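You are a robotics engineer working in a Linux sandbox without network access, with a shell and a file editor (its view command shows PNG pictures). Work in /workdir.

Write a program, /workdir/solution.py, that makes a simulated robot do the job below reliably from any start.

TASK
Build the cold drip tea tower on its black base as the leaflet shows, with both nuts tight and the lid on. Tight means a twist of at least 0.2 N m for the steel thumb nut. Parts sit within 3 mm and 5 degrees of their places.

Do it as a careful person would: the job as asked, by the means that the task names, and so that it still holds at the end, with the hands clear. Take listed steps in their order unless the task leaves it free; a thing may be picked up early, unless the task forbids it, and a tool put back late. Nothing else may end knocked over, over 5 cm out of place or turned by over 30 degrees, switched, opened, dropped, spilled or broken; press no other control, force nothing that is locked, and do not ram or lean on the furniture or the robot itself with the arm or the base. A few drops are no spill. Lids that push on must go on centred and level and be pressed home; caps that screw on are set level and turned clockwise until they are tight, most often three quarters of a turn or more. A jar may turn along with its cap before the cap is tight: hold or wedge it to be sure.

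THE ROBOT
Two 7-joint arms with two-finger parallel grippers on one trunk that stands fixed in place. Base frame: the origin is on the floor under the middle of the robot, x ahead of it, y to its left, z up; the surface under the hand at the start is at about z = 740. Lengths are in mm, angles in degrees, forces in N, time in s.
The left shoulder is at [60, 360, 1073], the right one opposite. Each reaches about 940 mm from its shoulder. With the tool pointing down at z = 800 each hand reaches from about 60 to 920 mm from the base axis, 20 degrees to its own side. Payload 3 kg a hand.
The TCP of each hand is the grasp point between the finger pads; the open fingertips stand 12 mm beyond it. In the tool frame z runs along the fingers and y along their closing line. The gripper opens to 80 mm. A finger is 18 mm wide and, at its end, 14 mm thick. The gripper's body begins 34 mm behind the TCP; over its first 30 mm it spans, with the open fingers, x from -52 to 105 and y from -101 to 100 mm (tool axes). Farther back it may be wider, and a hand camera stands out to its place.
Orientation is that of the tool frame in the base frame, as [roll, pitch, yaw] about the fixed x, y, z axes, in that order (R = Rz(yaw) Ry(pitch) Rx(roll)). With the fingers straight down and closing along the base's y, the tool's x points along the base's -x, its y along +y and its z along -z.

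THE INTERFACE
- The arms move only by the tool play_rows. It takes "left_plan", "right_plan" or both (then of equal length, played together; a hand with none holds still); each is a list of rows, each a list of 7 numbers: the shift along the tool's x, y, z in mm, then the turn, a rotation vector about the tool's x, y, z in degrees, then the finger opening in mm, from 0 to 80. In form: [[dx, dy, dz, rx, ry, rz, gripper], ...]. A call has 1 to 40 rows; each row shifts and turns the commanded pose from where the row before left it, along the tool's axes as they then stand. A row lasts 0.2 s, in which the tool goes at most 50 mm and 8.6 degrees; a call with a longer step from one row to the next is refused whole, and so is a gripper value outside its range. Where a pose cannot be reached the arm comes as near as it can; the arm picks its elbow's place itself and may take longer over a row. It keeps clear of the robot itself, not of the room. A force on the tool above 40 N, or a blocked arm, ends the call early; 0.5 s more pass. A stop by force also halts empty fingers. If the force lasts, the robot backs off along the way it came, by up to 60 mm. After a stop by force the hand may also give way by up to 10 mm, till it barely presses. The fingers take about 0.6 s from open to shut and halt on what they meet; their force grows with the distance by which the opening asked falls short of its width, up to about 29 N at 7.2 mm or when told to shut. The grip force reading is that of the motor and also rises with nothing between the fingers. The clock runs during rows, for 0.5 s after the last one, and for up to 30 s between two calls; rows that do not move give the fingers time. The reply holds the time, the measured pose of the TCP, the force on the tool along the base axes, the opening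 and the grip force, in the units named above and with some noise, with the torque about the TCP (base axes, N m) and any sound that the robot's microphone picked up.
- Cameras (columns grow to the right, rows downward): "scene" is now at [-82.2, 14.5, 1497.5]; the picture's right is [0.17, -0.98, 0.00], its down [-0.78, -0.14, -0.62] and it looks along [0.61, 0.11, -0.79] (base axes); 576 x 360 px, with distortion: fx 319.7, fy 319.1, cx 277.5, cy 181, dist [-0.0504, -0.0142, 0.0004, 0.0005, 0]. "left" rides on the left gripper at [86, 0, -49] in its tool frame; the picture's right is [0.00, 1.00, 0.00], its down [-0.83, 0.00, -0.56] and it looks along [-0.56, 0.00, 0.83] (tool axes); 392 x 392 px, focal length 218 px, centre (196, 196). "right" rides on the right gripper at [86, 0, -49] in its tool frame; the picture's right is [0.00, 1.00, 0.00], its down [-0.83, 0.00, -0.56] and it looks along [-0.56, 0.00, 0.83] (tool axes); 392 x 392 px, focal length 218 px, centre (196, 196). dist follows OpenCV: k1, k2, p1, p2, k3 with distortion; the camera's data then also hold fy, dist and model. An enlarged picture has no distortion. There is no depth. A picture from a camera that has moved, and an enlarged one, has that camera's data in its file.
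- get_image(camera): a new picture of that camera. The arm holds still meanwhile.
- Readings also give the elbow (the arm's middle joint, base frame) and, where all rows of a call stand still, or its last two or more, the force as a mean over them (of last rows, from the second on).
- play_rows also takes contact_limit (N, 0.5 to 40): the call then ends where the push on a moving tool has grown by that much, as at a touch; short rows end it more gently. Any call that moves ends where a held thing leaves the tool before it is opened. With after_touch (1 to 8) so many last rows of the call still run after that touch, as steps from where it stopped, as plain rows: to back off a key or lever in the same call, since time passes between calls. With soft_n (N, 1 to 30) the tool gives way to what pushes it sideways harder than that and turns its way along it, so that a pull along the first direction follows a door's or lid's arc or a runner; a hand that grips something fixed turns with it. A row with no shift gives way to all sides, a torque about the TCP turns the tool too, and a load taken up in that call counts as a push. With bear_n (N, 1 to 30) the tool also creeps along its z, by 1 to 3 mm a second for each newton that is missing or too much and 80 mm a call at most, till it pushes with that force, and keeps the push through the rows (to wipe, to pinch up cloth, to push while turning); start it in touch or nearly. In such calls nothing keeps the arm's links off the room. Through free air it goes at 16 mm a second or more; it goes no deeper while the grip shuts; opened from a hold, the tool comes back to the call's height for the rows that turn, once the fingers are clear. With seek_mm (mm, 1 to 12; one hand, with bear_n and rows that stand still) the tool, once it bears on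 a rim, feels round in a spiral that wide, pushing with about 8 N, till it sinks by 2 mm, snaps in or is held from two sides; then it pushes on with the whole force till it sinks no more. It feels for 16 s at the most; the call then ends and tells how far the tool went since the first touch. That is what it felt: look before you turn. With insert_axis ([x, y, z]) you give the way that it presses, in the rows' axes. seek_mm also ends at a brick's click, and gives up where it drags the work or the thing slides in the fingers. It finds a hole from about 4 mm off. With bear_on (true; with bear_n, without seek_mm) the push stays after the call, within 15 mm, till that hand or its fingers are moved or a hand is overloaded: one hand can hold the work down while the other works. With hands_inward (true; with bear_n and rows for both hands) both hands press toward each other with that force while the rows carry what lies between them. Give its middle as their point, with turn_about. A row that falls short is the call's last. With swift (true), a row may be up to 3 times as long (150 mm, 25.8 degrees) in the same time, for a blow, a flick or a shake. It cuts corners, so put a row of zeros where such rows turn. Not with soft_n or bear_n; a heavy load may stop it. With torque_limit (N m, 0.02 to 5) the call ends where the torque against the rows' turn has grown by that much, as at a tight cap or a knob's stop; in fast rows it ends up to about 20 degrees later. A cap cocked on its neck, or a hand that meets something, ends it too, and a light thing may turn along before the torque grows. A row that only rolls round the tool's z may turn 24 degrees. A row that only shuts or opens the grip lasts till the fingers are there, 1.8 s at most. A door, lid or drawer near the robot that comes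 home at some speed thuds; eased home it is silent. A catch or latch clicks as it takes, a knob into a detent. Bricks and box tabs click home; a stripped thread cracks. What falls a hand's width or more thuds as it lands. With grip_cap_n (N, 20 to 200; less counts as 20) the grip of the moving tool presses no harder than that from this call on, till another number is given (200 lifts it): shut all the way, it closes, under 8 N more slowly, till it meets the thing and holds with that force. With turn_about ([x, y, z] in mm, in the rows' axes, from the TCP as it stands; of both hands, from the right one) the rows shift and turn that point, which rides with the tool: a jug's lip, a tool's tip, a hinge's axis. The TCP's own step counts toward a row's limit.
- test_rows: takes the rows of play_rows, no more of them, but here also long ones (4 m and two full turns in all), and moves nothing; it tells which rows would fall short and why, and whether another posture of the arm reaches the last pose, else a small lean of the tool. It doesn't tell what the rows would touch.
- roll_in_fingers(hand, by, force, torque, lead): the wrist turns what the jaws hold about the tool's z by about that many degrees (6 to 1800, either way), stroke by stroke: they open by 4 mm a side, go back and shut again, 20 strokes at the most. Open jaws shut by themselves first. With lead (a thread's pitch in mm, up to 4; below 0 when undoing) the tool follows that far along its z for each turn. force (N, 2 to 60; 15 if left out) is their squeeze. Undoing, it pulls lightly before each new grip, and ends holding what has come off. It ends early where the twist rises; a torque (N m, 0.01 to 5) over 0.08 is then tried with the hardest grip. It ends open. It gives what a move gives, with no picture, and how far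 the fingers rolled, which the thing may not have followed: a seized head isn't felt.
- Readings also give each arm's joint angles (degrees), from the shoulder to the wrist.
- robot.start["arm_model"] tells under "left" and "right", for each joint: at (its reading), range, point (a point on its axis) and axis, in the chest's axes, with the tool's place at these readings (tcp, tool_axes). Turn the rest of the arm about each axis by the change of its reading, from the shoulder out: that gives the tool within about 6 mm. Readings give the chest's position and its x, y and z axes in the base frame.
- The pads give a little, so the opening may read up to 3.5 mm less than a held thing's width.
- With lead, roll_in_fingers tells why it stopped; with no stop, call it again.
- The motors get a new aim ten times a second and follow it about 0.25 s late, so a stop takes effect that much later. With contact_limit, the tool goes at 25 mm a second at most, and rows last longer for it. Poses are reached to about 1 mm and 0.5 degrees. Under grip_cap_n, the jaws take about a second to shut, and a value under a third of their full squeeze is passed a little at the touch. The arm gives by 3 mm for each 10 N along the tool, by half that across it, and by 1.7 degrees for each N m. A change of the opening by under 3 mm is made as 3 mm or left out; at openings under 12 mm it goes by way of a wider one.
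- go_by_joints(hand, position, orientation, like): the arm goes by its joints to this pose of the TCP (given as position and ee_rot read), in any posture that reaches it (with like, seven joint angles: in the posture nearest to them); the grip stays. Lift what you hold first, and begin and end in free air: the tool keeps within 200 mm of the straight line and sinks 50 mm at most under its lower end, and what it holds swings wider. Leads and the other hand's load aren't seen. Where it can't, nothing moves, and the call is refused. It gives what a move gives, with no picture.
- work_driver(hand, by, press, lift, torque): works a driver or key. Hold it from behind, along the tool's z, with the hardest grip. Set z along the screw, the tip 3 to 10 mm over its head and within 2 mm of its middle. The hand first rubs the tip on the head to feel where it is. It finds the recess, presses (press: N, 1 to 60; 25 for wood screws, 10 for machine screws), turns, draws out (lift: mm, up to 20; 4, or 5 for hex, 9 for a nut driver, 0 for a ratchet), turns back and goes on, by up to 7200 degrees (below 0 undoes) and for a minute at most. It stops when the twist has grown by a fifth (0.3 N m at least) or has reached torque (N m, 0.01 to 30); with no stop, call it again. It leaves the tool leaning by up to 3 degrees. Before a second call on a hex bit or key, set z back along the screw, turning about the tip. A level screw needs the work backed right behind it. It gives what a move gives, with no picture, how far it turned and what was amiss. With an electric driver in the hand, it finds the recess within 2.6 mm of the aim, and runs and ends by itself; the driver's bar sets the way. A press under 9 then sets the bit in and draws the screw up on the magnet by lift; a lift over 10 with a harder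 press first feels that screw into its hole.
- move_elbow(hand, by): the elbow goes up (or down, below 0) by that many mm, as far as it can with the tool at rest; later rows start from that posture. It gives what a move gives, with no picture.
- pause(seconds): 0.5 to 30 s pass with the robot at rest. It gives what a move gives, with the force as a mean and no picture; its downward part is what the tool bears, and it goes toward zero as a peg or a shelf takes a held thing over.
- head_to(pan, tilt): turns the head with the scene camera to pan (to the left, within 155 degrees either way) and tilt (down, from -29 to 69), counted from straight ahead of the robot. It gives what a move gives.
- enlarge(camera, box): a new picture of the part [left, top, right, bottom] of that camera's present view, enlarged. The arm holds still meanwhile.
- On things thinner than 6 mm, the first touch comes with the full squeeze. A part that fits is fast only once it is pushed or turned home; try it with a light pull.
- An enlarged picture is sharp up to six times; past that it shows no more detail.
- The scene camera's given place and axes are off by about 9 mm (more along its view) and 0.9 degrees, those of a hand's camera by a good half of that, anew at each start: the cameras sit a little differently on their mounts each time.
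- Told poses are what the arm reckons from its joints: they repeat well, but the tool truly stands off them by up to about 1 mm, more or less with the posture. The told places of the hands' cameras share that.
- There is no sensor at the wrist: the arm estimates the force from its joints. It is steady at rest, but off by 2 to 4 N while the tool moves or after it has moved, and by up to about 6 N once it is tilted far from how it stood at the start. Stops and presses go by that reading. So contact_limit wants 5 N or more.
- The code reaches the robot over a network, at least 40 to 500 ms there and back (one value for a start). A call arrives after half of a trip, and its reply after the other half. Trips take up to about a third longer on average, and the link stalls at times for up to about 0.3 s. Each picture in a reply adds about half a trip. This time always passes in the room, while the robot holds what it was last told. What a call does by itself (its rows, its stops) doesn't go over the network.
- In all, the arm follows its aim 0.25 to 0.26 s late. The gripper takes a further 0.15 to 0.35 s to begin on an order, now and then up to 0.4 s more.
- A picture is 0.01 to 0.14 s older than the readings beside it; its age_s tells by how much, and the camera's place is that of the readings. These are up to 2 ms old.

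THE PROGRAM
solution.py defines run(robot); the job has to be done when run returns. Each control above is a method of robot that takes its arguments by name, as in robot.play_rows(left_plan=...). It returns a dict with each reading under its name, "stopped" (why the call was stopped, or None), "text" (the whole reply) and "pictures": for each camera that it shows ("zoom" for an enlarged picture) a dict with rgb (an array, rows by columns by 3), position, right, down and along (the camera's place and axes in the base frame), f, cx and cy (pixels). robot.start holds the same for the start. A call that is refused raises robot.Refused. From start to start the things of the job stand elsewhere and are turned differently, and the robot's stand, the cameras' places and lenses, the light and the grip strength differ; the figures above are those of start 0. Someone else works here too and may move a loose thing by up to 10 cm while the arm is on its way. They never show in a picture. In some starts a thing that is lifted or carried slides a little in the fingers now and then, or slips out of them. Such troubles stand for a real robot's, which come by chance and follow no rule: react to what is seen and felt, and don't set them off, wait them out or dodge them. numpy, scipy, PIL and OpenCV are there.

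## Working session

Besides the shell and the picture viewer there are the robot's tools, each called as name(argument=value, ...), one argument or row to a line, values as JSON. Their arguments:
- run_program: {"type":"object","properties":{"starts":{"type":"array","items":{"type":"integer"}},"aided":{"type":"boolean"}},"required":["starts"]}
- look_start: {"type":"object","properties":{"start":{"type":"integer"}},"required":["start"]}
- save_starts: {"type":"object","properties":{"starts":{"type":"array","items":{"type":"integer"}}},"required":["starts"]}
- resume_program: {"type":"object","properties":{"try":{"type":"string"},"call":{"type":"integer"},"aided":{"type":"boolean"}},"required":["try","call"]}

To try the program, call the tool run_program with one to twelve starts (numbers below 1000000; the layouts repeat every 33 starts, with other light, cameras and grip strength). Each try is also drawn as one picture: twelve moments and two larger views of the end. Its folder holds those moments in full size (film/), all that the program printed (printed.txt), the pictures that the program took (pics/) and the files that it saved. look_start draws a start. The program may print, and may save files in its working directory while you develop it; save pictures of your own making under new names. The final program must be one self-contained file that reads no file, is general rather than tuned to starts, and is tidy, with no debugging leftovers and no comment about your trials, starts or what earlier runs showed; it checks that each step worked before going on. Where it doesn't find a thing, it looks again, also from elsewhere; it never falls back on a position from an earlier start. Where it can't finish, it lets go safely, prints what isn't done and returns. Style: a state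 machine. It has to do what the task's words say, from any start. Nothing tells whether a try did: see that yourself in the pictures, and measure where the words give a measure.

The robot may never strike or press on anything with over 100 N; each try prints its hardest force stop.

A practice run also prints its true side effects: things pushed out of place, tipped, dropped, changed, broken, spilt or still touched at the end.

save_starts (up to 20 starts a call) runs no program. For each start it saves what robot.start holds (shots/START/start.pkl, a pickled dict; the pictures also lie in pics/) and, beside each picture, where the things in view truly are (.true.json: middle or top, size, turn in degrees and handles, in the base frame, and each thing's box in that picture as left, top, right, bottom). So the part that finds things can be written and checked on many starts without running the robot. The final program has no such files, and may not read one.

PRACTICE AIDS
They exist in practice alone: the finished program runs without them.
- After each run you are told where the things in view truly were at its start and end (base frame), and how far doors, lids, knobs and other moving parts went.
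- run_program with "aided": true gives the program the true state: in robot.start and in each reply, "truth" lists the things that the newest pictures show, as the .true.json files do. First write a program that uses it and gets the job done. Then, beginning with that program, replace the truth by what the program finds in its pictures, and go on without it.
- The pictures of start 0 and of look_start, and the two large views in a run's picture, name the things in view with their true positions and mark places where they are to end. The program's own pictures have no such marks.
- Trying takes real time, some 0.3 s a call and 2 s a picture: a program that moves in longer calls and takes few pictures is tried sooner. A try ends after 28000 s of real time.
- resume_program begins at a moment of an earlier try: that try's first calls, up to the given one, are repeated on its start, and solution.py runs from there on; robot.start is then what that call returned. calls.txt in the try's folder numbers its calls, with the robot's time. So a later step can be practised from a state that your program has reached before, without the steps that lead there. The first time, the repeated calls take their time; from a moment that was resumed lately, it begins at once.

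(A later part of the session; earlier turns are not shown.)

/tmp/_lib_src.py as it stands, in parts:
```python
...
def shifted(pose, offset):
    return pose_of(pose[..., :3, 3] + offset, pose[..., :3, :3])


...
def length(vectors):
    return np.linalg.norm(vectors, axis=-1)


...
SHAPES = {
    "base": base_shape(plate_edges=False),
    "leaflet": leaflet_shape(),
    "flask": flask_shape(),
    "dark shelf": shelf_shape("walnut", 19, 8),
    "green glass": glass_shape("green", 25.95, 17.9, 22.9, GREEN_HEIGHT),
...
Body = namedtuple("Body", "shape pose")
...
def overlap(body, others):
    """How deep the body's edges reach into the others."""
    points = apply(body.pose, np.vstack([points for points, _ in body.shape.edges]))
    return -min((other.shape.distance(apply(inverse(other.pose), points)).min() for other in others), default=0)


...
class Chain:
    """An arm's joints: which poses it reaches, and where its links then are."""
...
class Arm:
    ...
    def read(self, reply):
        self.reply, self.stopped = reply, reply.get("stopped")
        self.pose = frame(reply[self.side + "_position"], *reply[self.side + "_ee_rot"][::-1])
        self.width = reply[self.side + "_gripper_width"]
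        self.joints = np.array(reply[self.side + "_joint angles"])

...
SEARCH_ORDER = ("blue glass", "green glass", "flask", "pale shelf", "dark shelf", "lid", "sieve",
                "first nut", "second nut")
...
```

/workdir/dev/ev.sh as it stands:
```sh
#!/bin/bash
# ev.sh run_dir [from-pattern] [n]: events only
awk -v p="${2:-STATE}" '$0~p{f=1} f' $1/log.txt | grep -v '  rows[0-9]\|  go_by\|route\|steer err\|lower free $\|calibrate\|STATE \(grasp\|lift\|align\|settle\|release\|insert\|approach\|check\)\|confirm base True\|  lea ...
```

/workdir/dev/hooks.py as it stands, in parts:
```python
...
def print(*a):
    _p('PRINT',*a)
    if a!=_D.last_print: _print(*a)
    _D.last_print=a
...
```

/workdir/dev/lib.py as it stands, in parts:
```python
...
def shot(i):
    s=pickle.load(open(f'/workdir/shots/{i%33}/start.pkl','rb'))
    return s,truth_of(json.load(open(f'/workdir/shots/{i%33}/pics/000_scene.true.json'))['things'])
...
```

```bash
cd /workdir && W=210 dev/ev.sh runs/020_start51 "STATE choose sieve" 40; echo; grep -n "no free way" -B12 runs/020_start52/log.txt | cut -c1-200 | head -50
```

```text
[ 296.1 c171] STATE choose sieve
[ 296.1 c171] choose sieve left direct w 14 tilt 0 gap 29 ease 42 [749.29 195.67 797.29] part lean 0
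[ 304.2 c175] accept confirm sieve True q [0.86] col 0.91 [748.44 193.6 739.12] yaw 0.00 lean 0.02 moved [-0.85 -2.08 -1.18] | truth-est [1.55 0.4 1.08] yaw -168.0 tilt 0
[ 304.2 c176] accept confirm blue glass True q [0.61] col 0.90 [ 385.81 -109.05 739.76] yaw 0.00 lean 0.01 moved [-6.33 -2.47 0. ] | truth-est [7.19 3.04 0.04] yaw -17.0 tilt 0
[ 316.5 c180] accept confirm sieve True q [0.91] col 0.79 [748.17 193.8 739.84] yaw 0.00 lean 0.02 moved [-0.27 0.2 0.72] | truth-est [1.82 0.2 0.36] yaw -168.0 tilt 0
[ 321.6 c183] accept confirm sieve True q [0.92] col 0.79 [748.31 193.71 740.23] yaw 0.00 lean 0.02 moved [ 0.13 -0.09 0.4 ] | truth-est [ 1.68 0.28 -0.03] yaw -168.0 tilt 0
[ 326.5 c186] PRINT lift, sieve: the part has left the fingers
[ 326.5 c186] STATE recover sieve
[ 330.2 c189] STATE survey sieve
[ 381.6 c230] accept confirm blue glass True q [0.81] col 0.74 [ 392.26 -106.4 739.84] yaw -0.00 lean 0.01 moved [6.45 2.64 0.08] | truth-est [ 0.74 0.4 -0.04] yaw -17.0 tilt 0
[ 381.6 c230] accept find sieve True q [0.47 0.44 0.43 0.25] col 0.23 [775.21 150.82 761.91] yaw 124.04 lean 106.00 moved | truth-est [-0.7 2.12 0.03] yaw -141.0 tilt 106
[ 381.6 c230] STATE choose sieve
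[ 381.6 c230] choose sieve left RELAY w 14 tilt 30 gap 6 ease 38 [801.57 111.79 757.5 ] part lean 106
[ 414.7 c239] accept inspect sieve True q [0.97 0.25 0.18] col 0.44 [775.9 151.52 761.88] yaw 124.04 lean 106.00 moved [ 0.69 0.7 -0.03] | truth-est [-1.3 1.48 0.06] yaw -141.0 tilt 106
[ 419.3 c241] accept confirm sieve True q [0.76] col 0.75 [775.75 149.75 762.06] yaw 124.04 lean 106.00 moved [-0.15 -1.77 0.18] | truth-est [-3.69 1.34 -0.12] yaw -141.0 tilt 106
[ 428.8 c246] STATE set_down sieve
[ 428.8 c247] held sieve q 0.89 foot [ 39.89 -0.76 -27.68] moved [ 1.47 -0.76 0.13] turn [-0.17 -0.5 -0.48] | truth-est [-1.83 2.37 0.43] yaw -135.0 tilt 106
[ 434.3 c249] held sieve q 0.84 foot [ 40.39 -0.94 -28.31] moved [ 0.5 -0.17 -0.62] turn [-0.07 0.12 -0.17] | truth-est [ 1.19 1.16 -0.22] yaw 143.0 tilt 106
[ 456.0 c255] STATE choose sieve
[ 456.0 c255] choose sieve left RELAY w 14 tilt 38 gap 22 ease 40 [ 582.01 -119.43 757.85] part lean 106
[ 464.1 c260] accept inspect sieve True q [0.66 0.29 0.27] col 0.31 [615.36 -82.44 762.02] yaw 48.00 lean 106.01 moved [ 1.84 1.99 -0.13] | truth-est [ 0.93 0.22 -0.07] yaw 142.0 tilt 106
[ 476.4 c265] accept inspect sieve False q [0.38 0.31] col 0.09 [602.88 -91.15 762.14] yaw 48.32 lean 106.00 moved [-12.48 -8.71 0.12] | truth-est [13.53 8.83 -0.2 ] yaw 142.0 tilt 106
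[ 480.8 c266] STATE look_around sieve
[ 480.8 c267] accept find sieve False q [0.41 0.41 0.41 0.41] col 0.27 [606.52 -98.46 740. ] yaw 0.00 lean 0.00 moved | truth-est [ -8.52 -4.54 -14.8 ] yaw 142.0 tilt 106
[ 480.8 c267] PRINT look_around, sieve: the part is not where it was
[ 480.8 c267] STATE recover sieve
[ 487.6 c270] STATE survey sieve
[ 536.3 c310] accept find sieve False q [0.29 0.22 0.22 0.18] col 0.13 [601.68 -91.82 740.05] yaw -0.00 lean 0.00 moved | truth-est [ -3.68 -11.18 -14.85] yaw 142.0 tilt 106
[ 536.3 c310] accept find_in_tower sieve False q [0.17] col 0.00 [562.96 63.81 863.11] yaw -3.37 lean 0.01 moved | truth-est [ 35.05 -166.81 -137.91] yaw 142.0 tilt 106
[ 536.3 c310] accept sieve no fits
[ 536.3 c310] accept <genexpr> sieve False q [0.32 0.31 0.24] col 0.00 [842.99 -19.16 775.87] yaw -173.22 lean 106.00 moved | truth-est [-272.48 -87.11 -13.93] yaw 142.0 tilt 106
[ 536.3 c310] accept <genexpr> sieve False q [0.23 0.18] col 0.00 [595.48 36.24 880.17] yaw -96.09 lean 106.00 moved | truth-est [ -0.41 -166.77 -118.23] yaw 142.0 tilt 106
[ 578.9 c331] accept find sieve False q [0.25 0.25 0.23 0.22] col 0.13 [601.23 -91.35 740.15] yaw -0.00 lean 0.00 moved | truth-est [ -3.23 -11.65 -14.95] yaw 142.0 tilt 106
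[ 578.9 c331] accept find_in_tower sieve False q [0.23] col 0.00 [562.73 65.1 862.75] yaw -3.35 lean 0.01 moved | truth-est [ 35.28 -168.1 -137.55] yaw 142.0 tilt 106
[ 578.9 c331] accept sieve no fits
[ 578.9 c331] accept <genexpr> sieve False q [0.32 0.32 0.23] col 0.00 [842.9 -18.93 776.53] yaw 175.13 lean 106.00 moved | truth-est [-272.48 -81.72 -14.6 ] yaw 142.0 tilt 106
[ 578.9 c331] accept <genexpr> sieve False q [0.12] col 0.00 [565.93 9.23 880.22] yaw -134.64 lean 106.00 moved | truth-est [ 12.62 -131.93 -118.28] yaw 142.0 tilt 106
[ 622.8 c351] accept find sieve False q [0.3 0.29 0.29 0.29] col 0.00 [ 954.66 -290.3 761.77] yaw 113.13 lean 106.00 moved | truth-est [-367.54 212.76 0.17] yaw 142.0 tilt 106
[ 622.8 c351] accept find_in_tower sieve False q [0.21] col 0.00 [562.79 65.08 862.7 ] yaw -3.39 lean 0.01 moved | truth-est [ 35.22 -168.08 -137.5 ] yaw 142.0 tilt 106
[ 622.8 c351] accept sieve no fits

596-[1090.2 c372] STATE release second nut cpu 33 pics 94
597-[1091.3 c373]     rows1 l [547.1, -44.8, 966.6] [-180.0, -0.3, -70.5] F [-0.2, -1.8, 0.9] M [0.2, -0.06, -0.02] w 31.5 j [5, 26, 39, 106, -19, 55, -198]  
598-[1092.1 c374]     rows1 l [547.1, -44.8, 966.6] [-180.0, -0.3, -70.5] F [-0.2, -1.6, 1.0] M [0.17, -0.07, -0.02] w 31.5 j [5, 26, 39, 106, -19, 55, -198]  
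599-[1094.0 c375]     rows6 l [546.7, -44.4, 1011.6] [-180.0, -0.3, -70.5] F [-1.7, -0.6, -1.1] M [0.09, -0.25, -0.2] w 31.5 j [3, 22, 41, 104, -16, 60, -200]  
600-[1094.0 c375] STATE check second nut cpu 33 pics 94
601-[1094.0 c376]   accept confirm base True q [0.69] col 0.41 [481.72 -45.22 740.  ] yaw -0.81 lean 0.00 moved [-0.26  0.67  0.  ] | truth-est [2.28 1.22 0.  ] yaw 0.0 tilt 0
602-[1094.0 c377]   accept find_in_tower second nut True q [0.97] col 0.00 [547.2  -45.48 950.83] yaw -3.25 lean 0.00 moved [1.23 1.21 0.83] | truth-est [ 0.8   0.48 -0.83] yaw 132.0 tilt 0
603-[1094.0 c377]   in tower second nut off place [1.49 0.64 0.83] lean 0.0
604-[1094.0 c377] STATE choose second nut cpu 34 pics 96
605-[1094.0 c377]   choose second nut left direct w 25 tilt 0 gap 5 ease 66 [547.2  -45.48 966.83] part lean 0
606-[1094.0 c377] STATE approach second nut cpu 34 pics 96
607-[1096.2 c378]     rows1 l [546.7, -44.5, 1011.5] [-180.0, -0.3, -70.5] F [-1.4, -0.7, -1.1] M [0.09, -0.22, -0.2] w 48.5 j [3, 22, 41, 104, -16, 60, -200]  
608:[1096.2 c378] PRINT approach, second nut: the left arm has no free way
--
611-[1098.2 c380]     rows1 l [546.7, -44.5, 1011.5] [-180.0, -0.3, -70.5] F [-1.4, -0.7, -1.4] M [0.08, -0.23, -0.19] w 48.5 j [3, 22, 41, 104, -16, 60, -200]  
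612-[1099.7 c381]     rows4 l [546.7, -44.9, 1036.9] [180.0, -0.4, -70.5] F [-1.0, -0.6, 0.3] M [0.06, -0.18, -0.22] w 48.5 j [3, 21, 42, 102, -15, 63, -201]  
613-[1099.7 c382]   accept find_in_tower second nut True q [0.97] col 0.00 [547.06 -45.65 950.88] yaw -3.42 lean 0.00 moved  | truth-est [ 0.93  0.65 -0.88] yaw 132.0 tilt 0
614-[1099.7 c382]   in tower second nut off place [1.36 0.47 0.88] lean 0.0
615-[1099.7 c382] STATE check second nut cpu 34 pics 97
616-[1099.7 c383]   accept confirm base True q [0.69] col 0.41 [481.57 -45.56 740.  ] yaw -0.81 lean 0.00 moved [-0.15 -0.34 -0.  ] | truth-est [2.43 1.56 0.  ] yaw 0.0 tilt 0
617-[1099.7 c384]   accept find_in_tower second nut True q [0.96] col 0.00 [547.04 -45.65 950.88] yaw -3.42 lean 0.00 moved [-0.03 -0.    0.01] | truth-est [ 0.96  0.65 -0.88] yaw 132.0 tilt 0
618-[1099.7 c384]   in tower second nut off place [1.48 0.81 0.88] lean 0.0
619-[1099.7 c384] STATE choose blue glass cpu 34 pics 99
620-[1099.7 c384]   choose blue glass left direct w 58 tilt 0 gap 42 ease 41 [ 470.53 -206.52  819.1 ] part lean 0
621-[1099.7 c384] STATE approach blue glass cpu 35 pics 99
622-[1102.4 c385]     rows1 l [546.7, -44.8, 1036.7] [180.0, -0.3, -70.5] F [-1.1, -0.7, 0.3] M [0.08, -0.18, -0.22] w 80.1 j [3, 21, 42, 102, -15, 63, -201]  
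623:[1102.4 c385] PRINT approach, blue glass: the left arm has no free way
624-[1102.4 c385] STATE recover blue glass cpu 35 pics 99
625-[1103.6 c386]     rows1 l [546.7, -44.8, 1036.7] [180.0, -0.3, -70.5] F [-1.1, -0.8, 0.2] M [0.08, -0.19, -0.22] w 80.1 j [3, 21, 42, 102, -15, 63, -201]  
626-[1104.5 c387]     rows1 l [546.7, -44.8, 1036.7] [180.0, -0.3, -70.5] F [-1.1, -0.6, 0.2] M [0.07, -0.18, -0.23] w 80.1 j [3, 21, 42, 102, -15, 63, -201]  
627-[1105.9 c388]     rows4 l [546.6, -44.8, 1061.9] [180.0, -0.3, -70.5] F [-1.0, -0.8, -0.8] M [0.03, -0.15, -0.13] w 80.1 j [2, 19, 42, 100, -14, 66, -202]  
628-[1105.9 c389]   accept find_in_tower blue glass False q [0.13] col 0.00 [485.85 -46.11 927.38] yaw -0.44 lean 0.02 moved  | truth-est [ -16.87 -156.88 -187.58] yaw 151.0 tilt 0
629-[1105.9 c389] STATE survey blue glass cpu 35 pics 100
630:[1105.9 c389] PRINT survey, blue glass: the left arm has no free way
631-[1105.9 c389] STATE recover blue glass cpu 35 pics 100
632-[1107.3 c390]     rows1 l [546.6, -44.8, 1061.7] [180.0, -0.3, -70.5] F [-0.9, -0.8, -0.6] M [0.04, -0.14, -0.12] w 80.1 j [2, 20, 42, 100, -14, 66, -202]  
633-[1108.2 c391]     rows1 l [546.6, -44.8, 1061.7] [180.0, -0.3, -70.5] F [-1.1, -0.8, -0.6] M [0.04, -0.15, -0.13] w 80.1 j [2, 19, 42, 100, -14, 66, -202]  
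634-[1109.7 c392]     rows4 l [546.5, -44.1, 1086.9] [180.0, -0.3, -70.5] F [-1.8, -0.4, -1.3] M [0.06, -0.22, -0.24] w 80.1 j [2, 18, 43, 98, -13, 69, -203]  
635-[1109.7 c393]   accept find_in_tower blue glass False q [0.1] col 0.00 [484.18 -42.8  927.26] yaw -0.44 lean 0.02 moved  | truth-est [ -15.2  -160.2  -187.46] yaw 151.0 tilt 0
636-[1109.7 c393] STATE survey blue glass cpu 35 pics 101
637:[1109.7 c393] PRINT survey, blue glass: the left arm has no free way
638-[1109.7 c393] STATE recover blue glass cpu 36 pics 101
639-[1111.1 c394]     rows1 l [546.5, -44.2, 1086.8] [180.0, -0.3, -70.5] F [-2.0, -0.3, -1.3] M [0.06, -0.23, -0.23] w 80.1 j [2, 18, 43, 98, -13, 69, -203]  
640-[1111.9 c395]     rows1 l [546.5, -44.2, 1086.8] [180.0, -0.3, -70.5] F [-1.9, -0.4, -1.2] M [0.07, -0.22, -0.23] w 80.1 j [2, 18, 43, 98, -13, 69, -203]  
641-[1111.9 c396]   accept find_in_tower blue glass False q [0.07] col 0.00 [484.59 -42.1  927.4 ] yaw -0.44 lean 0.02 moved  | truth-est [ -15.61 -160.9  -187.6 ] yaw 151.0 tilt 0
642-[1111.9 c396] STATE survey blue glass cpu 36 pics 102
643:[1111.9 c396] PRINT survey, blue glass: the left arm has no free way
644-[1111.9 c396] STATE recover blue glass cpu 36 pics 102
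645-[1113.3 c397]     rows1 l [546.5, -44.2, 1086.8] [180.0, -0.3, -70.5] F [-1.9, -0.4, -1.2] M [0.07, -0.22, -0.24] w 80.1 j [2, 18, 43, 98, -13, 69, -203]  
646-[1114.2 c398]     rows1 l [546.5, -44.2, 1086.8] [180.0, -0.3, -70.5] F [-2.1, -0.2, -1.2] M [0.05, -0.23, -0.24] w 80.1 j [2, 18, 43, 98, -13, 69, -203]  
```

```bash
cd /workdir && export OMP_NUM_THREADS=1 && for r in 017_start44 017_start45 017_start46 020_start48 020_start49 020_start52 020_start53 020_start54 020_start55 020_start57; do grep -m1 -B14 "STATE look_around" runs/$r/log.txt | grep "accept" | tail -1 | sed 's/  */ /g' | cut -c1-190; done; cat > dev/t24.py <<'EOF'
exec(open('/workdir/dev/lib.py').read())
rng=np.random.default_rng(0); R={}
for i in range(33):
    s,T=shot(i); sh=[Chain(s,k).shoulder for k in('left','right')]
    for n in SEARCH_ORDER:
        others=[Body(SHAPES[k],p) for k,p in T.items() if k!=n]; out=[]
        for _ in range(150):
            a=rng.uniform(0,2*np.pi); p=shifted(T[n],rng.uniform(60,100)*np.array([np.cos(a),np.sin(a),0]))
            if overlap(Body(SHAPES[n],p),others)<-10 and p[0,3]>240: out.append(min(length((p[:3,3]-q)[:2]) for q in sh))
        R.setdefault(n,[]).append(np.array(out))
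for n,l in R.items(): print(n,{r:round(float(np.mean([np.mean(o>r) for o in l if len(o)])),3) for r in(800,850,880,900,912,925,940,960,975)})
EOF
python3 dev/t24.py; grep -n "STATE tighten second" -B3 -A4 runs/020_start52/log.txt | cut -c1-260; grep -h "roll_in" runs/0{17,20}_*/log.txt | sed 's/.*roll_in_fingers//; s/F .* w / w /' | cut -c1-150 | head -40
```

```text
[ 207.4 c111] accept confirm dark shelf False q [0.11] col 0.00 [ 509.22 -145.3 739.89] yaw 102.71 lean 0.01 moved [ 9.63 7.59 -0. ] | truth-est [ 81.78 -30.7 0.11] yaw 107.0 tilt 0
[ 359.4 c210] accept confirm green glass False q [0.12] col -0.49 [ 444.69 -132.07 739.75] yaw -174.00 lean 0.03 moved [-12. 8.36 0.02] | truth-est [28.3 60.05 0.1 ] yaw -149.0 tilt 0
[ 112.4 c76] accept confirm flask False q [0.18] col 0.28 [853.7 75.46 740.04] yaw -0.00 lean 0.02 moved [ -3.83 -11.3 -0.12] | truth-est [ 56.31 -66.46 -0.04] yaw -129.0 tilt 0
[ 116.3 c79] accept confirm flask False q [0.16] col 0.31 [ 742.27 -179.17 740.42] yaw -0.00 lean 0.01 moved [-11.55 12.51 0.01] | truth-est [51.74 24.17 -0.42] yaw 160.0 tilt 0
[ 438.1 c241] accept confirm first nut False q [0.09] col 0.00 [407.61 247.93 740.48] yaw 15.93 lean 0.00 moved [ 5.96 -4.85 0.01] | truth-est [-60.61 2.07 -0.48] yaw -70.0 tilt 0
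[ 115.6 c75] accept confirm flask False q [0.2] col 0.00 [510.53 75.79 740.31] yaw 0.00 lean 0.02 moved [ 4.96 -5.44 0.27] | truth-est [60.46 66.21 -0.31] yaw 167.0 tilt 0
[ 112.7 c77] accept confirm flask False q [0.2] col 0.25 [746.76 26.48 740.41] yaw -0.00 lean 0.02 moved [-2.8 6.65 0.07] | truth-est [-32.75 -59.49 -0.41] yaw -113.0 tilt 0
[ 121.0 c76] accept confirm flask False q [0.21] col 0.00 [908.77 180.73 740.05] yaw 0.00 lean 0.01 moved [12.38 -1.21 0.08] | truth-est [ 70.23 -42.73 -0.05] yaw -78.0 tilt 0
[ 441.9 c231] accept inspect green glass False q [0.2 0.13 0.11 0.11] col -0.49 [867.35 7.79 765.6 ] yaw 63.87 lean 90.00 moved [-21.09 -40.19 25.96] | truth-est [20.81 98.98 12.4 ] yaw -13.
[ 361.4 c199] accept confirm sieve False q [0.05] col 0.02 [410.26 61.92 739.77] yaw -0.00 lean 0.02 moved [7.89 7.61 0.03] | truth-est [ 51.75 -77.93 0.43] yaw -142.0 tilt 0
blue glass {800: 0.0, 850: 0.0, 880: 0.0, 900: 0.0, 912: 0.0, 925: 0.0, 940: 0.0, 960: 0.0, 975: 0.0}
green glass {800: 0.635, 850: 0.399, 880: 0.272, 900: 0.189, 912: 0.144, 925: 0.112, 940: 0.072, 960: 0.021, 975: 0.003}
flask {800: 0.429, 850: 0.213, 880: 0.132, 900: 0.083, 912: 0.065, 925: 0.048, 940: 0.026, 960: 0.012, 975: 0.003}
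pale shelf {800: 0.394, 850: 0.168, 880: 0.082, 900: 0.039, 912: 0.025, 925: 0.015, 940: 0.005, 960: 0.0, 975: 0.0}
dark shelf {800: 0.071, 850: 0.038, 880: 0.019, 900: 0.01, 912: 0.005, 925: 0.001, 940: 0.0, 960: 0.0, 975: 0.0}
lid {800: 0.0, 850: 0.0, 880: 0.0, 900: 0.0, 912: 0.0, 925: 0.0, 940: 0.0, 960: 0.0, 975: 0.0}
sieve {800: 0.001, 850: 0.0, 880: 0.0, 900: 0.0, 912: 0.0, 925: 0.0, 940: 0.0, 960: 0.0, 975: 0.0}
first nut {800: 0.033, 850: 0.002, 880: 0.0, 900: 0.0, 912: 0.0, 925: 0.0, 940: 0.0, 960: 0.0, 975: 0.0}
second nut {800: 0.0, 850: 0.0, 880: 0.0, 900: 0.0, 912: 0.0, 925: 0.0, 940: 0.0, 960: 0.0, 975: 0.0}
556-[ 831.1 c349] STATE insert second nut cpu 32 pics 88
557-[ 835.7 c350]     rows26 l [547.5, -45.1, 974.8] [179.9, 0.7, 29.4] F [0.8, 0.0, 1.5] M [-0.01, -0.14, 0.22] w 23.5 j [38, 20, 1, 106, 0, 54, -111] stopped in row 20 (left hand): TOUCH 
558-[ 835.7 c350]   lower TOUCH foot 218.0 (entry 224.0 seat 210.0) off [0.83 0.03] lean 0.0 yaw 30.1
559:[ 835.7 c350] STATE tighten second nut cpu 32 pics 88
560-[ 898.5 c351]     roll_in_fingers l [547.3, -45.6, 972.1] [179.8, 0.3, -51.2] F [-0.7, -0.4, 0.4] M [0.02, -0.1, -0.05] w 37.7 j [4, 26, 40, 105, -20, 56, -179]  ['fingers rolled: 980.0', 'strokes: 6']
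561-[ 962.1 c352]     roll_in_fingers l [546.9, -45.4, 971.1] [-179.5, 0.7, -82.1] F [-1.2, -0.7, 1.4] M [0.11, -0.15, 0.03] w 37.7 j [-3, 30, 49, 105, -27, 58, -205]  ['fingers rolled: 930.0', 'strokes: 6']
562-[1024.5 c353]     roll_in_fingers l [547.0, -45.1, 972.0] [-179.9, -0.8, 22.1] F [-1.0, 0.0, 0.1] M [0.02, -0.22, -0.02] w 37.4 j [10, 24, 33, 106, -17, 55, -107] the twist at the wrist rose to the torque asked for ['fingers rolled: 616.0', 'strokes: 6']
563-[1024.5 c353] STATE release second nut cpu 32 pics 88
--
591-[1046.5 c370]     rows1 l [547.2, -44.1, 966.3] [-179.7, 0.3, 88.8] F [-1.4, -1.1, 1.0] M [0.12, -0.19, 0.05] w 25.8 j [38, 21, 2, 106, 0, 53, -51]  
592-[1047.8 c371]     rows1 l [547.2, -44.1, 966.3] [-179.8, 0.3, 88.8] F [-1.4, -1.0, 1.0] M [0.09, -0.26, 0.03] w 25.2 j [38, 21, 2, 106, 0, 53, -51]  
593-[1047.8 c371] STATE lift second nut cpu 33 pics 94
594:[1047.8 c371] STATE tighten second nut cpu 33 pics 94
595-[1090.2 c372]     roll_in_fingers l [547.1, -44.8, 966.7] [-180.0, -0.3, -70.5] F [-0.3, -1.8, 0.8] M [0.19, -0.08, -0.01] w 39.4 j [5, 26, 39, 106, -19, 55, -198] the twist at the wrist rose to the torque asked for ['fingers rolled: 339.0', 'strokes: 6']
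596-[1090.2 c372] STATE release second nut cpu 33 pics 94
597-[1091.3 c373]     rows1 l [547.1, -44.8, 966.6] [-180.0, -0.3, -70.5] F [-0.2, -1.8, 0.9] M [0.2, -0.06, -0.02] w 31.5 j [5, 26, 39, 106, -19, 55, -198]  
598-[1092.1 c374]     rows1 l [547.1, -44.8, 966.6] [-180.0, -0.3, -70.5] F [-0.2, -1.6, 1.0] M [0.17, -0.07, -0.02] w 31.5 j [5, 26, 39, 106, -19, 55, -198]  
 l [373.0, -0.7, 970.7] [-179.4, 0.7, -55.8]  w 38.8 j [37, -4, 12, 139, 0, 45, -187]  ['fingers rolled: 1160.0', 'strokes: 7']
 l [373.0, -0.5, 967.4] [-179.3, -0.3, -57.0]  w 37.6 j [33, -4, 17, 140, 1, 44, -188]  ['fingers rolled: 900.0', 'strokes: 6']
 l [372.9, -0.2, 967.7] [179.4, -0.7, 65.8]  w 37.6 j [28, -4, 21, 140, 1, 44, -66] the twist at the wrist rose to the torque asked for ['fingers roll
 l [501.2, -8.8, 972.5] [179.1, -0.2, -47.6]  w 40.3 j [11, 13, 29, 120, -7, 50, -183]  ['fingers rolled: 970.0', 'strokes: 6']
 l [501.8, -8.2, 969.8] [179.3, -0.5, -88.8]  w 39.5 j [-23, 27, 67, 118, -30, 55, -209]  ['fingers rolled: 940.0', 'strokes: 6']
 l [501.8, -7.2, 969.2] [-180.0, 0.7, 34.1]  w 37.6 j [0, 15, 42, 119, -12, 50, -98] the twist at the wrist rose to the torque asked for ['fingers rol
 r [431.5, 92.4, 971.1] [179.8, 0.3, 128.2]  w 39.4 j [43, 13, 8, 117, -3, 50, 104]  ['fingers rolled: 970.0', 'strokes: 6']
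 r [432.6, 92.3, 968.2] [-179.8, 0.5, 137.8]  w 39.4 j [39, 14, 12, 117, -4, 50, 96]  ['fingers rolled: 890.0', 'strokes: 6']
 r [432.8, 91.1, 966.5] [179.8, -0.9, -70.1]  w 39.8 j [22, 15, 30, 117, -11, 51, -52] the twist at the wrist rose to the torque asked for ['fingers r
 l [519.0, 186.1, 970.5] [-179.6, 0.2, -28.0]  w 39.4 j [16, -2, 5, 137, 0, 45, -187]  ['fingers rolled: 1000.0', 'strokes: 7']
 l [519.1, 186.1, 967.3] [-179.4, 0.0, -28.0]  w 38.6 j [14, -1, 7, 137, -1, 44, -187]  ['fingers rolled: 900.0', 'strokes: 6']
 l [519.1, 185.9, 966.9] [179.7, -0.6, 116.5]  w 37.8 j [12, -1, 10, 137, -1, 45, -42] the twist at the wrist rose to the torque asked for ['fingers r
 l [527.6, 96.5, 971.7] [-179.5, 0.4, -39.9]  w 39.4 j [10, 6, 20, 127, -4, 48, -188]  ['fingers rolled: 1090.0', 'strokes: 7']
 l [527.2, 95.9, 968.6] [179.9, -0.4, -40.7]  w 39.4 j [6, 6, 24, 128, -3, 46, -189]  ['fingers rolled: 900.0', 'strokes: 6']
 l [527.2, 95.9, 967.9] [179.9, 0.0, 75.0]  w 39.5 j [12, 6, 18, 128, -3, 46, -74] the twist at the wrist rose to the torque asked for ['fingers rolle
 r [462.3, 206.8, 970.1] [179.4, -0.2, 124.8]  w 38.7 j [57, 31, -3, 90, 2, 58, 109]  ['fingers rolled: 1050.0', 'strokes: 7']
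 r [462.0, 206.6, 967.2] [179.7, 0.2, 134.2]  w 37.7 j [53, 31, 2, 90, -1, 59, 101]  ['fingers rolled: 890.0', 'strokes: 6']
 r [462.4, 206.0, 966.1] [-180.0, 0.2, -105.1]  w 37.4 j [37, 33, 22, 90, -13, 60, -13] the twist at the wrist rose to the torque asked for ['fingers 
 l [599.6, -38.6, 969.3] [179.4, -0.5, -76.4]  w 36.7 j [-2, 36, 46, 95, -28, 61, -204]  ['fingers rolled: 1130.0', 'strokes: 7']
 l [599.8, -39.3, 965.9] [179.5, 0.4, -67.1]  w 37.7 j [-2, 37, 46, 94, -29, 62, -194]  ['fingers rolled: 890.0', 'strokes: 6']
 l [599.6, -39.0, 966.3] [-179.6, 0.4, 4.6]  w 37.7 j [8, 32, 35, 95, -20, 60, -127] the twist at the wrist rose to the torque asked for ['fingers rol
 r [525.8, 66.0, 970.6] [-179.2, 0.3, 115.2]  w 37.7 j [44, 20, -2, 106, 1, 54, 107]  ['fingers rolled: 1060.0', 'strokes: 7']
 r [526.4, 65.3, 968.5] [-179.5, -0.6, 124.4]  w 37.7 j [39, 20, 3, 106, -1, 54, 98]  ['fingers rolled: 890.0', 'strokes: 6']
 r [526.3, 65.4, 968.4] [179.9, 0.2, -52.5]  w 37.1 j [16, 23, 29, 106, -13, 54, -76] the twist at the wrist rose to the torque asked for ['fingers ro
 r [533.7, 30.6, 969.6] [179.2, -0.3, 115.3]  w 40.6 j [38, 17, 2, 112, 0, 50, 104]  ['fingers rolled: 980.0', 'strokes: 6']
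 r [533.6, 30.0, 968.4] [179.3, 0.2, 114.8]  w 40.3 j [36, 17, 4, 112, -2, 51, 106]  ['fingers rolled: 900.0', 'strokes: 6']
 r [533.5, 30.1, 967.1] [-179.8, 0.4, -106.1]  w 39.7 j [19, 19, 21, 111, -8, 51, -29] the twist at the wrist rose to the torque asked for ['fingers r
 l [409.3, 63.6, 969.8] [-179.8, 0.0, -55.3]  w 37.7 j [37, -7, 3, 143, 0, 44, -195]  ['fingers rolled: 1150.0', 'strokes: 7']
 l [409.6, 63.5, 966.5] [-179.9, 0.1, -45.4]  w 37.7 j [34, -6, 6, 143, 1, 44, -186]  ['fingers rolled: 890.0', 'strokes: 6']
 l [409.3, 63.7, 964.8] [180.0, 0.4, 124.2]  w 37.7 j [22, -7, 18, 144, 3, 43, -18] the twist at the wrist rose to the torque asked for ['fingers roll
 r [416.8, -101.1, 971.8] [-180.0, -0.1, 111.5]  w 37.7 j [11, -11, 25, 146, 7, 44, 99]  ['fingers rolled: 1120.0', 'strokes: 7']
 r [417.0, -101.5, 968.7] [179.6, -0.6, 111.4]  w 37.7 j [10, -11, 26, 146, 8, 43, 99]  ['fingers rolled: 900.0', 'strokes: 6']
 r [417.1, -101.6, 968.3] [179.8, 0.6, -178.8]  w 37.0 j [17, -10, 19, 147, 5, 43, 31] the twist at the wrist rose to the torque asked for ['fingers r
 r [544.8, -95.7, 975.6] [-179.6, 0.3, 113.9]  w 37.7 j [23, 8, 6, 124, -2, 49, 96]  ['fingers rolled: 950.0', 'strokes: 6']
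 r [545.1, -95.8, 973.7] [-179.1, -0.1, 113.5]  w 37.4 j [21, 8, 8, 124, -1, 50, 96]  ['fingers rolled: 900.0', 'strokes: 6']
 r [544.9, -96.4, 972.8] [179.8, 0.1, -80.4]  w 36.7 j [10, 8, 19, 124, -3, 48, -69] the twist at the wrist rose to the torque asked for ['fingers rol
 r [443.7, 84.1, 971.1] [179.9, 0.8, 125.2]  w 40.0 j [45, 13, 5, 117, -2, 50, 106]  ['fingers rolled: 1160.0', 'strokes: 7']
 r [443.9, 83.9, 968.6] [-179.2, 1.0, 134.9]  w 39.8 j [39, 14, 11, 116, -4, 51, 98]  ['fingers rolled: 890.0', 'strokes: 6']
 r [443.9, 84.1, 967.8] [-179.6, 0.0, -139.6]  w 37.5 j [30, 14, 20, 117, -7, 50, 14] the twist at the wrist rose to the torque asked for ['fingers ro
 r [571.6, 85.9, 971.4] [-179.4, 0.9, 99.4]  w 38.6 j [49, 29, -10, 93, 5, 60, 119]  ['fingers rolled: 1140.0', 'strokes: 7']
```

```bash
cd /workdir && grep "confirm base\|in tower\|adjust" runs/020_start52/log.txt | sed 's/  */ /g; s/accept confirm//; s/lean 0.00//' | cut -c1-170 | head -42; grep -m2 "calibrate 6" runs/020_start52/log.txt | cut -c1-200
```

```text
[ 153.4 c100]  base True q [0.81] col 0.86 [484.39 -45.8 740. ] yaw -0.67  moved [-0.01 0.11 0. ] | truth-est [-0.39 0.8 0. ] yaw 0.0 tilt 0
[ 166.4 c104] adjust base True [484.8 -46.2 740. ] yaw -0.64  moved [ 0.41 -0.4 0. ] | truth-est [-0.8 1.2 0. ] yaw 0.0 tilt 0
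[ 182.2 c112]  base True q [0.85] col 0.84 [484.21 -45.76 740. ] yaw -0.48  moved [-0.59 0.44 0. ] | truth-est [-0.21 0.76 0. ] yaw 0.0 tilt 0
[ 182.2 c113] in tower flask off place [ 0.68 -0.52 0.32] lean 0.0
[ 216.9 c131]  base True q [0.82] col 0.57 [484.45 -46.2 740. ] yaw -0.38  moved [ 0.24 -0.44 0. ] | truth-est [-0.45 1.2 0. ] yaw 0.0 tilt 0
[ 244.6 c144]  base True q [0.8] col 0.99 [484.63 -45.8 740. ] yaw -0.57  moved [0.18 0.4 0. ] | truth-est [-0.63 0.8 0. ] yaw 0.0 tilt 0
[ 244.6 c145] in tower dark shelf off place [ 0.4 -0.14 -0.77] lean 0.0
[ 284.6 c171]  base True q [0.79] col 0.33 [483.53 -45.69 740. ] yaw -0.27  moved [-1.1 0.11 0. ] | truth-est [0.47 0.69 0. ] yaw 0.0 tilt 0
[ 292.5 c174] adjust dark shelf True [484.13 -45.75 843.23] yaw -0.10 lean 0.01 moved [0.2 0.07 0. ] | truth-est [-0.13 0.75 0.77] yaw 180.0 tilt 0
[ 310.8 c184]  base True q [0.79] col 0.50 [483.62 -45.76 740. ] yaw -0.25  moved [-0.11 -0.15 -0. ] | truth-est [0.38 0.76 0. ] yaw 0.0 tilt 0
[ 310.8 c185] in tower green glass off place [-0.18 0.35 0.51] lean 0.0
[ 347.6 c208]  base True q [0.75] col 0.32 [484.54 -45.95 740. ] yaw -0.58  moved [ 0.92 -0.19 0. ] | truth-est [-0.54 0.95 0. ] yaw 0.0 tilt 0
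[ 352.9 c211] adjust green glass True [484.47 -45.39 835.74] yaw -0.44 lean 0.02 moved [0.12 0.21 0. ] | truth-est [-0.46 0.38 0.11] yaw -122.0 tilt 0
[ 373.8 c222]  base True q [0.81] col 0.44 [484.52 -45.8 740. ] yaw -0.61  moved [-0.13 -0.05 0. ] | truth-est [-0.52 0.8 -0. ] yaw 0.0 tilt 0
[ 373.8 c223] in tower sieve off place [0.46 0.03 0.27] lean 0.0
[ 400.7 c240]  base True q [0.71] col 0.86 [484.44 -45.91 740. ] yaw -0.34  moved [-0.09 -0.11 0. ] | truth-est [-0.44 0.91 -0. ] yaw 0.0 tilt 0
[ 423.9 c253]  base True q [0.74] col 0.99 [483.31 -46.07 740. ] yaw -0.58  moved [-1.13 -0.16 0. ] | truth-est [ 0.69 1.07 -0. ] yaw 0.0 tilt 0
[ 423.9 c254] in tower pale shelf off place [ 1.15 0.53 -0.59] lean 0.0
[ 526.3 c303]  base True q [0.75] col 0.47 [482.81 -45.74 740. ] yaw -0.38  moved [-0.5 0.33 0. ] | truth-est [ 1.19 0.74 -0. ] yaw 0.0 tilt 0
[ 529.1 c306] adjust base True [483.32 -45.54 740. ] yaw -0.39  moved [0.52 0.21 0. ] | truth-est [ 0.68 0.54 -0. ] yaw 0.0 tilt 0
[ 784.7 c319]  base True q [0.63] col 0.45 [481.61 -45.85 740. ] yaw -0.73  moved [-1.71 -0.32 -0. ] | truth-est [1.39 1.85 0. ] yaw 0.0 tilt 0
[ 784.7 c320] in tower first nut off place [1.45 0.61 0.49] lean 0.0
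[ 818.1 c338]  base True q [0.64] col 0.47 [481.68 -46.01 740. ] yaw -0.73  moved [ 0.07 -0.16 0. ] | truth-est [1.32 2.01 0. ] yaw 0.0 tilt 0
[ 820.9 c341] adjust base True [482.48 -44.9 740. ] yaw -0.69  moved [0.8 1.11 0. ] | truth-est [0.52 0.9 0. ] yaw 0.0 tilt 0
[ 829.5 c348] adjust base True [482.52 -44.56 740. ] yaw -0.68  moved [0.04 0.34 0. ] | truth-est [0.48 0.56 0. ] yaw 0.0 tilt 0
[1028.4 c357]  base True q [0.69] col 0.52 [481.97 -45.89 740. ] yaw -0.71  moved [-0.55 -1.33 0. ] | truth-est [1.03 1.89 0. ] yaw 0.0 tilt 0
[1028.4 c358] in tower second nut off place [1.3 1.61 0.74] lean 0.0
[1094.0 c376]  base True q [0.69] col 0.41 [481.72 -45.22 740. ] yaw -0.81  moved [-0.26 0.67 0. ] | truth-est [2.28 1.22 0. ] yaw 0.0 tilt 0
[1094.0 c377] in tower second nut off place [1.49 0.64 0.83] lean 0.0
[1099.7 c382] in tower second nut off place [1.36 0.47 0.88] lean 0.0
[1099.7 c383]  base True q [0.69] col 0.41 [481.57 -45.56 740. ] yaw -0.81  moved [-0.15 -0.34 -0. ] | truth-est [2.43 1.56 0. ] yaw 0.0 tilt 0
[1099.7 c384] in tower second nut off place [1.48 0.81 0.88] lean 0.0
[  36.9 c29]   calibrate 6 [483.61 -45.56 740.  ] yaw -0.41 lean 0.00 miss 0.39 [-3.43 -5.83 -6.13] [-0.2   0.43  0.  ]
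[  67.0 c52]   calibrate 6 [484.41 -45.91 740.  ] yaw -0.52 lean 0.00 miss 0.35 [-1.01 -0.17  4.59] [ 0.17 -0.74 -0.03]
```

```bash
cd /workdir && grep -m1 -B22 "does not go home" runs/020_start48/log.txt | sed 's/  */ /g; s/ j \[[^]]*\]//' | cut -c1-190;  echo; grep -m1 -B14 "met something over the table" runs/020_start55/log.txt | sed 's/  */ /g; s/ j \[[^]]*\]//' | cut -c1-190
```

```text
[ 246.3 c156] STATE align dark shelf cpu 25 pics 46
[ 249.6 c157] rows10 r [480.5, -73.9, 993.0] [-179.0, -0.3, -178.0] F [-0.7, -1.0, -2.2] M [0.01, -0.21, 0.0] w 9.6 
[ 252.8 c158] rows9 r [480.6, -74.2, 959.9] [-179.2, -0.3, -177.9] F [-1.1, 0.4, -1.1] M [0.22, -0.12, 0.1] w 9.6 
[ 252.8 c158] lower free foot 202.8 (entry 196.0 seat 104.0) off [0.06 0.32] lean 0.0 yaw -0.1
[ 252.8 c159] held dark shelf q 0.89 foot [ 0.26 -24.18 17.66] moved [-0.06 -0.18 0.24] turn [0.03 0.24 0.17] | truth-est [ 0.71 -0.78 -0.83] yaw 2.0 tilt 1
[ 254.1 c160] rows2 r [480.1, -73.9, 958.0] [-179.3, -0.2, -177.3] F [-1.4, -0.2, -0.8] M [0.14, -0.1, 0.08] w 9.6 
[ 255.2 c161] rows2 r [480.1, -73.9, 957.8] [-179.3, -0.2, -177.9] F [-1.8, -0.2, -0.9] M [0.13, -0.17, 0.11] w 9.6 
[ 256.2 c162] rows2 r [480.1, -75.4, 957.4] [-179.3, -0.3, -177.9] F [-1.5, -0.3, -0.8] M [0.13, -0.11, 0.04] w 9.6 
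[ 257.3 c163] rows2 r [480.3, -74.0, 957.2] [-179.3, -0.3, -177.4] F [-1.0, -0.3, -0.6] M [0.1, -0.07, 0.05] w 9.6 
[ 257.3 c163] steer err [-0.02 -0.38 0.17] [-0.06 -0.19 -0.2 ]
[ 257.3 c163] STATE insert dark shelf cpu 26 pics 47
[ 266.0 c164] rows39 r [480.7, -75.0, 864.3] [-179.3, -0.2, -177.4] F [-0.9, -0.3, 0.1] M [-0.01, -0.18, -0.22] w 9.1 stopped in row 39 (right hand): TOUCH 
[ 266.0 c164] lower TOUCH foot 106.9 (entry 196.0 seat 104.0) off [ 0.43 -0.63] lean 0.1 yaw 0.2
[ 283.3 c165] rows2 r [479.2, -74.0, 863.4] [-178.1, 0.2, -177.0] F [0.3, -2.5, 3.2] M [0.2, -0.16, -0.25] w 9.1 ['the right tool went since the first touch: [-1.5, 1.3, -0.8]']
[ 283.3 c165] FEEL_IN foot 106.5 (entry 196.0 seat 104.0) off [-0.74 0.07] lean 1.2 yaw 0.6 None
[ 283.3 c165] STATE settle dark shelf cpu 26 pics 47
[ 284.3 c166] rows2 r [479.3, -74.0, 863.5] [-178.8, -0.1, -177.6] F [-2.7, -1.6, 3.6] M [0.15, -0.23, -0.08] w 9.1 
[ 285.4 c167] rows2 r [479.3, -74.0, 863.5] [-178.8, -0.1, -177.6] F [-2.8, -1.6, 3.7] M [0.14, -0.2, -0.07] w 9.1 
[ 286.4 c168] rows2 r [479.9, -74.1, 863.7] [-179.1, -0.2, -177.7] F [-3.3, -1.4, 4.3] M [0.04, -0.07, -0.24] w 9.1 
[ 286.4 c168] steer err [ 0.47 -0.22 -0.42] [ 0.13 -0.08 0.1 ]
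[ 288.4 c169] rows10 r [480.0, -74.6, 863.6] [-179.2, -0.1, -177.7] F [-0.9, -1.2, -0.6] M [0.03, 0.0, -0.11] w 9.1 stopped in row 7 (right hand): TOUCH 
[ 288.4 c169] lower TOUCH foot 106.3 (entry 196.0 seat 104.0) off [-0.35 -0.23] lean 0.0 yaw -0.1
[ 288.4 c169] PRINT settle, dark shelf: the part does not go home

[ 477.8 c249] rows1 l [905.3, 140.8, 810.5] [-179.9, 38.0, 162.1] F [-0.1, -1.6, 0.8] M [0.14, 0.12, 0.23] w 52.2 
[ 479.3 c250] rows1 l [905.3, 140.8, 810.5] [-180.0, 38.0, 162.1] F [-0.1, -1.6, 0.8] M [0.15, 0.12, 0.23] w 51.7 
[ 479.3 c250] STATE lift green glass cpu 52 pics 75
[ 481.8 c251] rows8 l [905.5, 140.7, 910.0] [-180.0, 38.0, 162.1] F [0.3, -0.2, -0.4] M [-0.01, 0.08, 0.13] w 51.7 
[ 481.8 c251] STATE set_down green glass cpu 52 pics 75
[ 481.8 c252] held green glass q 0.85 foot [44.35 -0.03 55.49] moved [ 0.89 -0.03 -0.3 ] turn [ 0.1 -0.23 -0.19] | truth-est [ 0.31 0.06 -0.16] yaw -13.0 tilt 0
[ 481.8 c252] route left 4 top 1065
[ 485.7 c253] go_by_joints l [905.4, 141.3, 1065.2] [-180.0, 37.9, 162.0] F [-0.6, -0.3, -0.4] M [-0.07, -0.03, 0.09] w 51.3 
[ 489.1 c254] go_by_joints l [650.7, -50.1, 1065.1] [-179.8, 37.9, 63.3] F [-0.9, -1.4, -0.9] M [0.18, 0.06, 0.08] w 50.6 
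[ 491.6 c255] go_by_joints l [384.9, -103.1, 1064.7] [179.8, 37.5, -36.0] F [1.2, -2.7, -0.2] M [0.34, 0.21, -0.04] w 50.2 
[ 491.6 c256] held green glass q 0.78 foot [41.71 0.46 57.76] moved [-2.64 0.49 2.27] turn [-0.21 -1.06 0.37] | truth-est [ 0.56 0.25 -0.07] yaw 159.0 tilt 1
[ 493.6 c257] rows2 l [385.4, -106.2, 1065.4] [-179.5, 36.7, -35.4] F [0.1, -0.6, -3.7] M [0.24, 0.27, 0.02] w 50.2 
[ 501.7 c258] rows40 l [386.4, -105.7, 892.6] [-179.5, 36.8, -35.5] F [0.0, 0.3, -1.2] M [0.08, 0.11, 0.09] w 50.2 stopped in row 36 (left hand): TOUCH 
[ 501.7 c258] lower TOUCH 
[ 501.7 c258] PRINT set_down, green glass: the part met something over the table
```

```bash
cd /workdir; wc -l src/*.py; cat build.py; ls runs | tail -30
```

```text
   125 src/a_geometry.py
   354 src/b_shapes.py
   440 src/c_vision.py
   334 src/d_arm.py
   189 src/e_scene.py
   262 src/f_planner.py
   463 src/g_task.py
  2167 total
"""python3 build.py [final] [quiet] [stop=state:part] [resume=runs/NNN_startS/sXXXX_state.pkl] [exp=file]"""
import sys,glob,pickle,re
opt=dict((a.split('=',1)+[1])[:2] for a in sys.argv[1:])
src='\n\n'.join(open(f).read().strip('\n')+'\n' for f in sorted(glob.glob('/workdir/src/*.py')))
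if 'final' not in opt:
    res=None
    if 'resume' in opt:
        d=pickle.load(open(opt['resume'],'rb')); n=int(re.search(r'start(\d+)',opt['resume']).group(1))
        s=pickle.load(open(f'/workdir/shots/{n%33}/start.pkl','rb')); s.pop('pictures'); d['start']=s; res=pickle.dumps(d)
    src+=f"\nVERBOSE={'quiet' not in opt}\nSTOP_AT={tuple(opt['stop'].replace('+',' ').split(':')) if 'stop' in opt else None}\nRESUME={res!r}\n"
    src+=f"DROP={opt['drop'].split(',') if 'drop' in opt else []}\nDROP_TILT={opt.get('tilt',20)}\n"
    src+=open('/workdir/dev/hooks.py').read()
    if 'exp' in opt: src+=open(opt['exp']).read()
open('/workdir/solution.py','w').write(src); compile(src,'solution.py','exec'); print(len(src.split('\n')),'lines')
013_start2
014_start33
014_start34
015_start34
016_start35
016_start36
016_start37
016_start38
016_start39
016_start40
017_start41
017_start42
017_start43
017_start44
017_start45
017_start46
018_start41
019_start46
020_start47
020_start48
020_start49
020_start50
020_start51
020_start52
020_start53
020_start54
020_start55
020_start56
020_start57
020_start58
```

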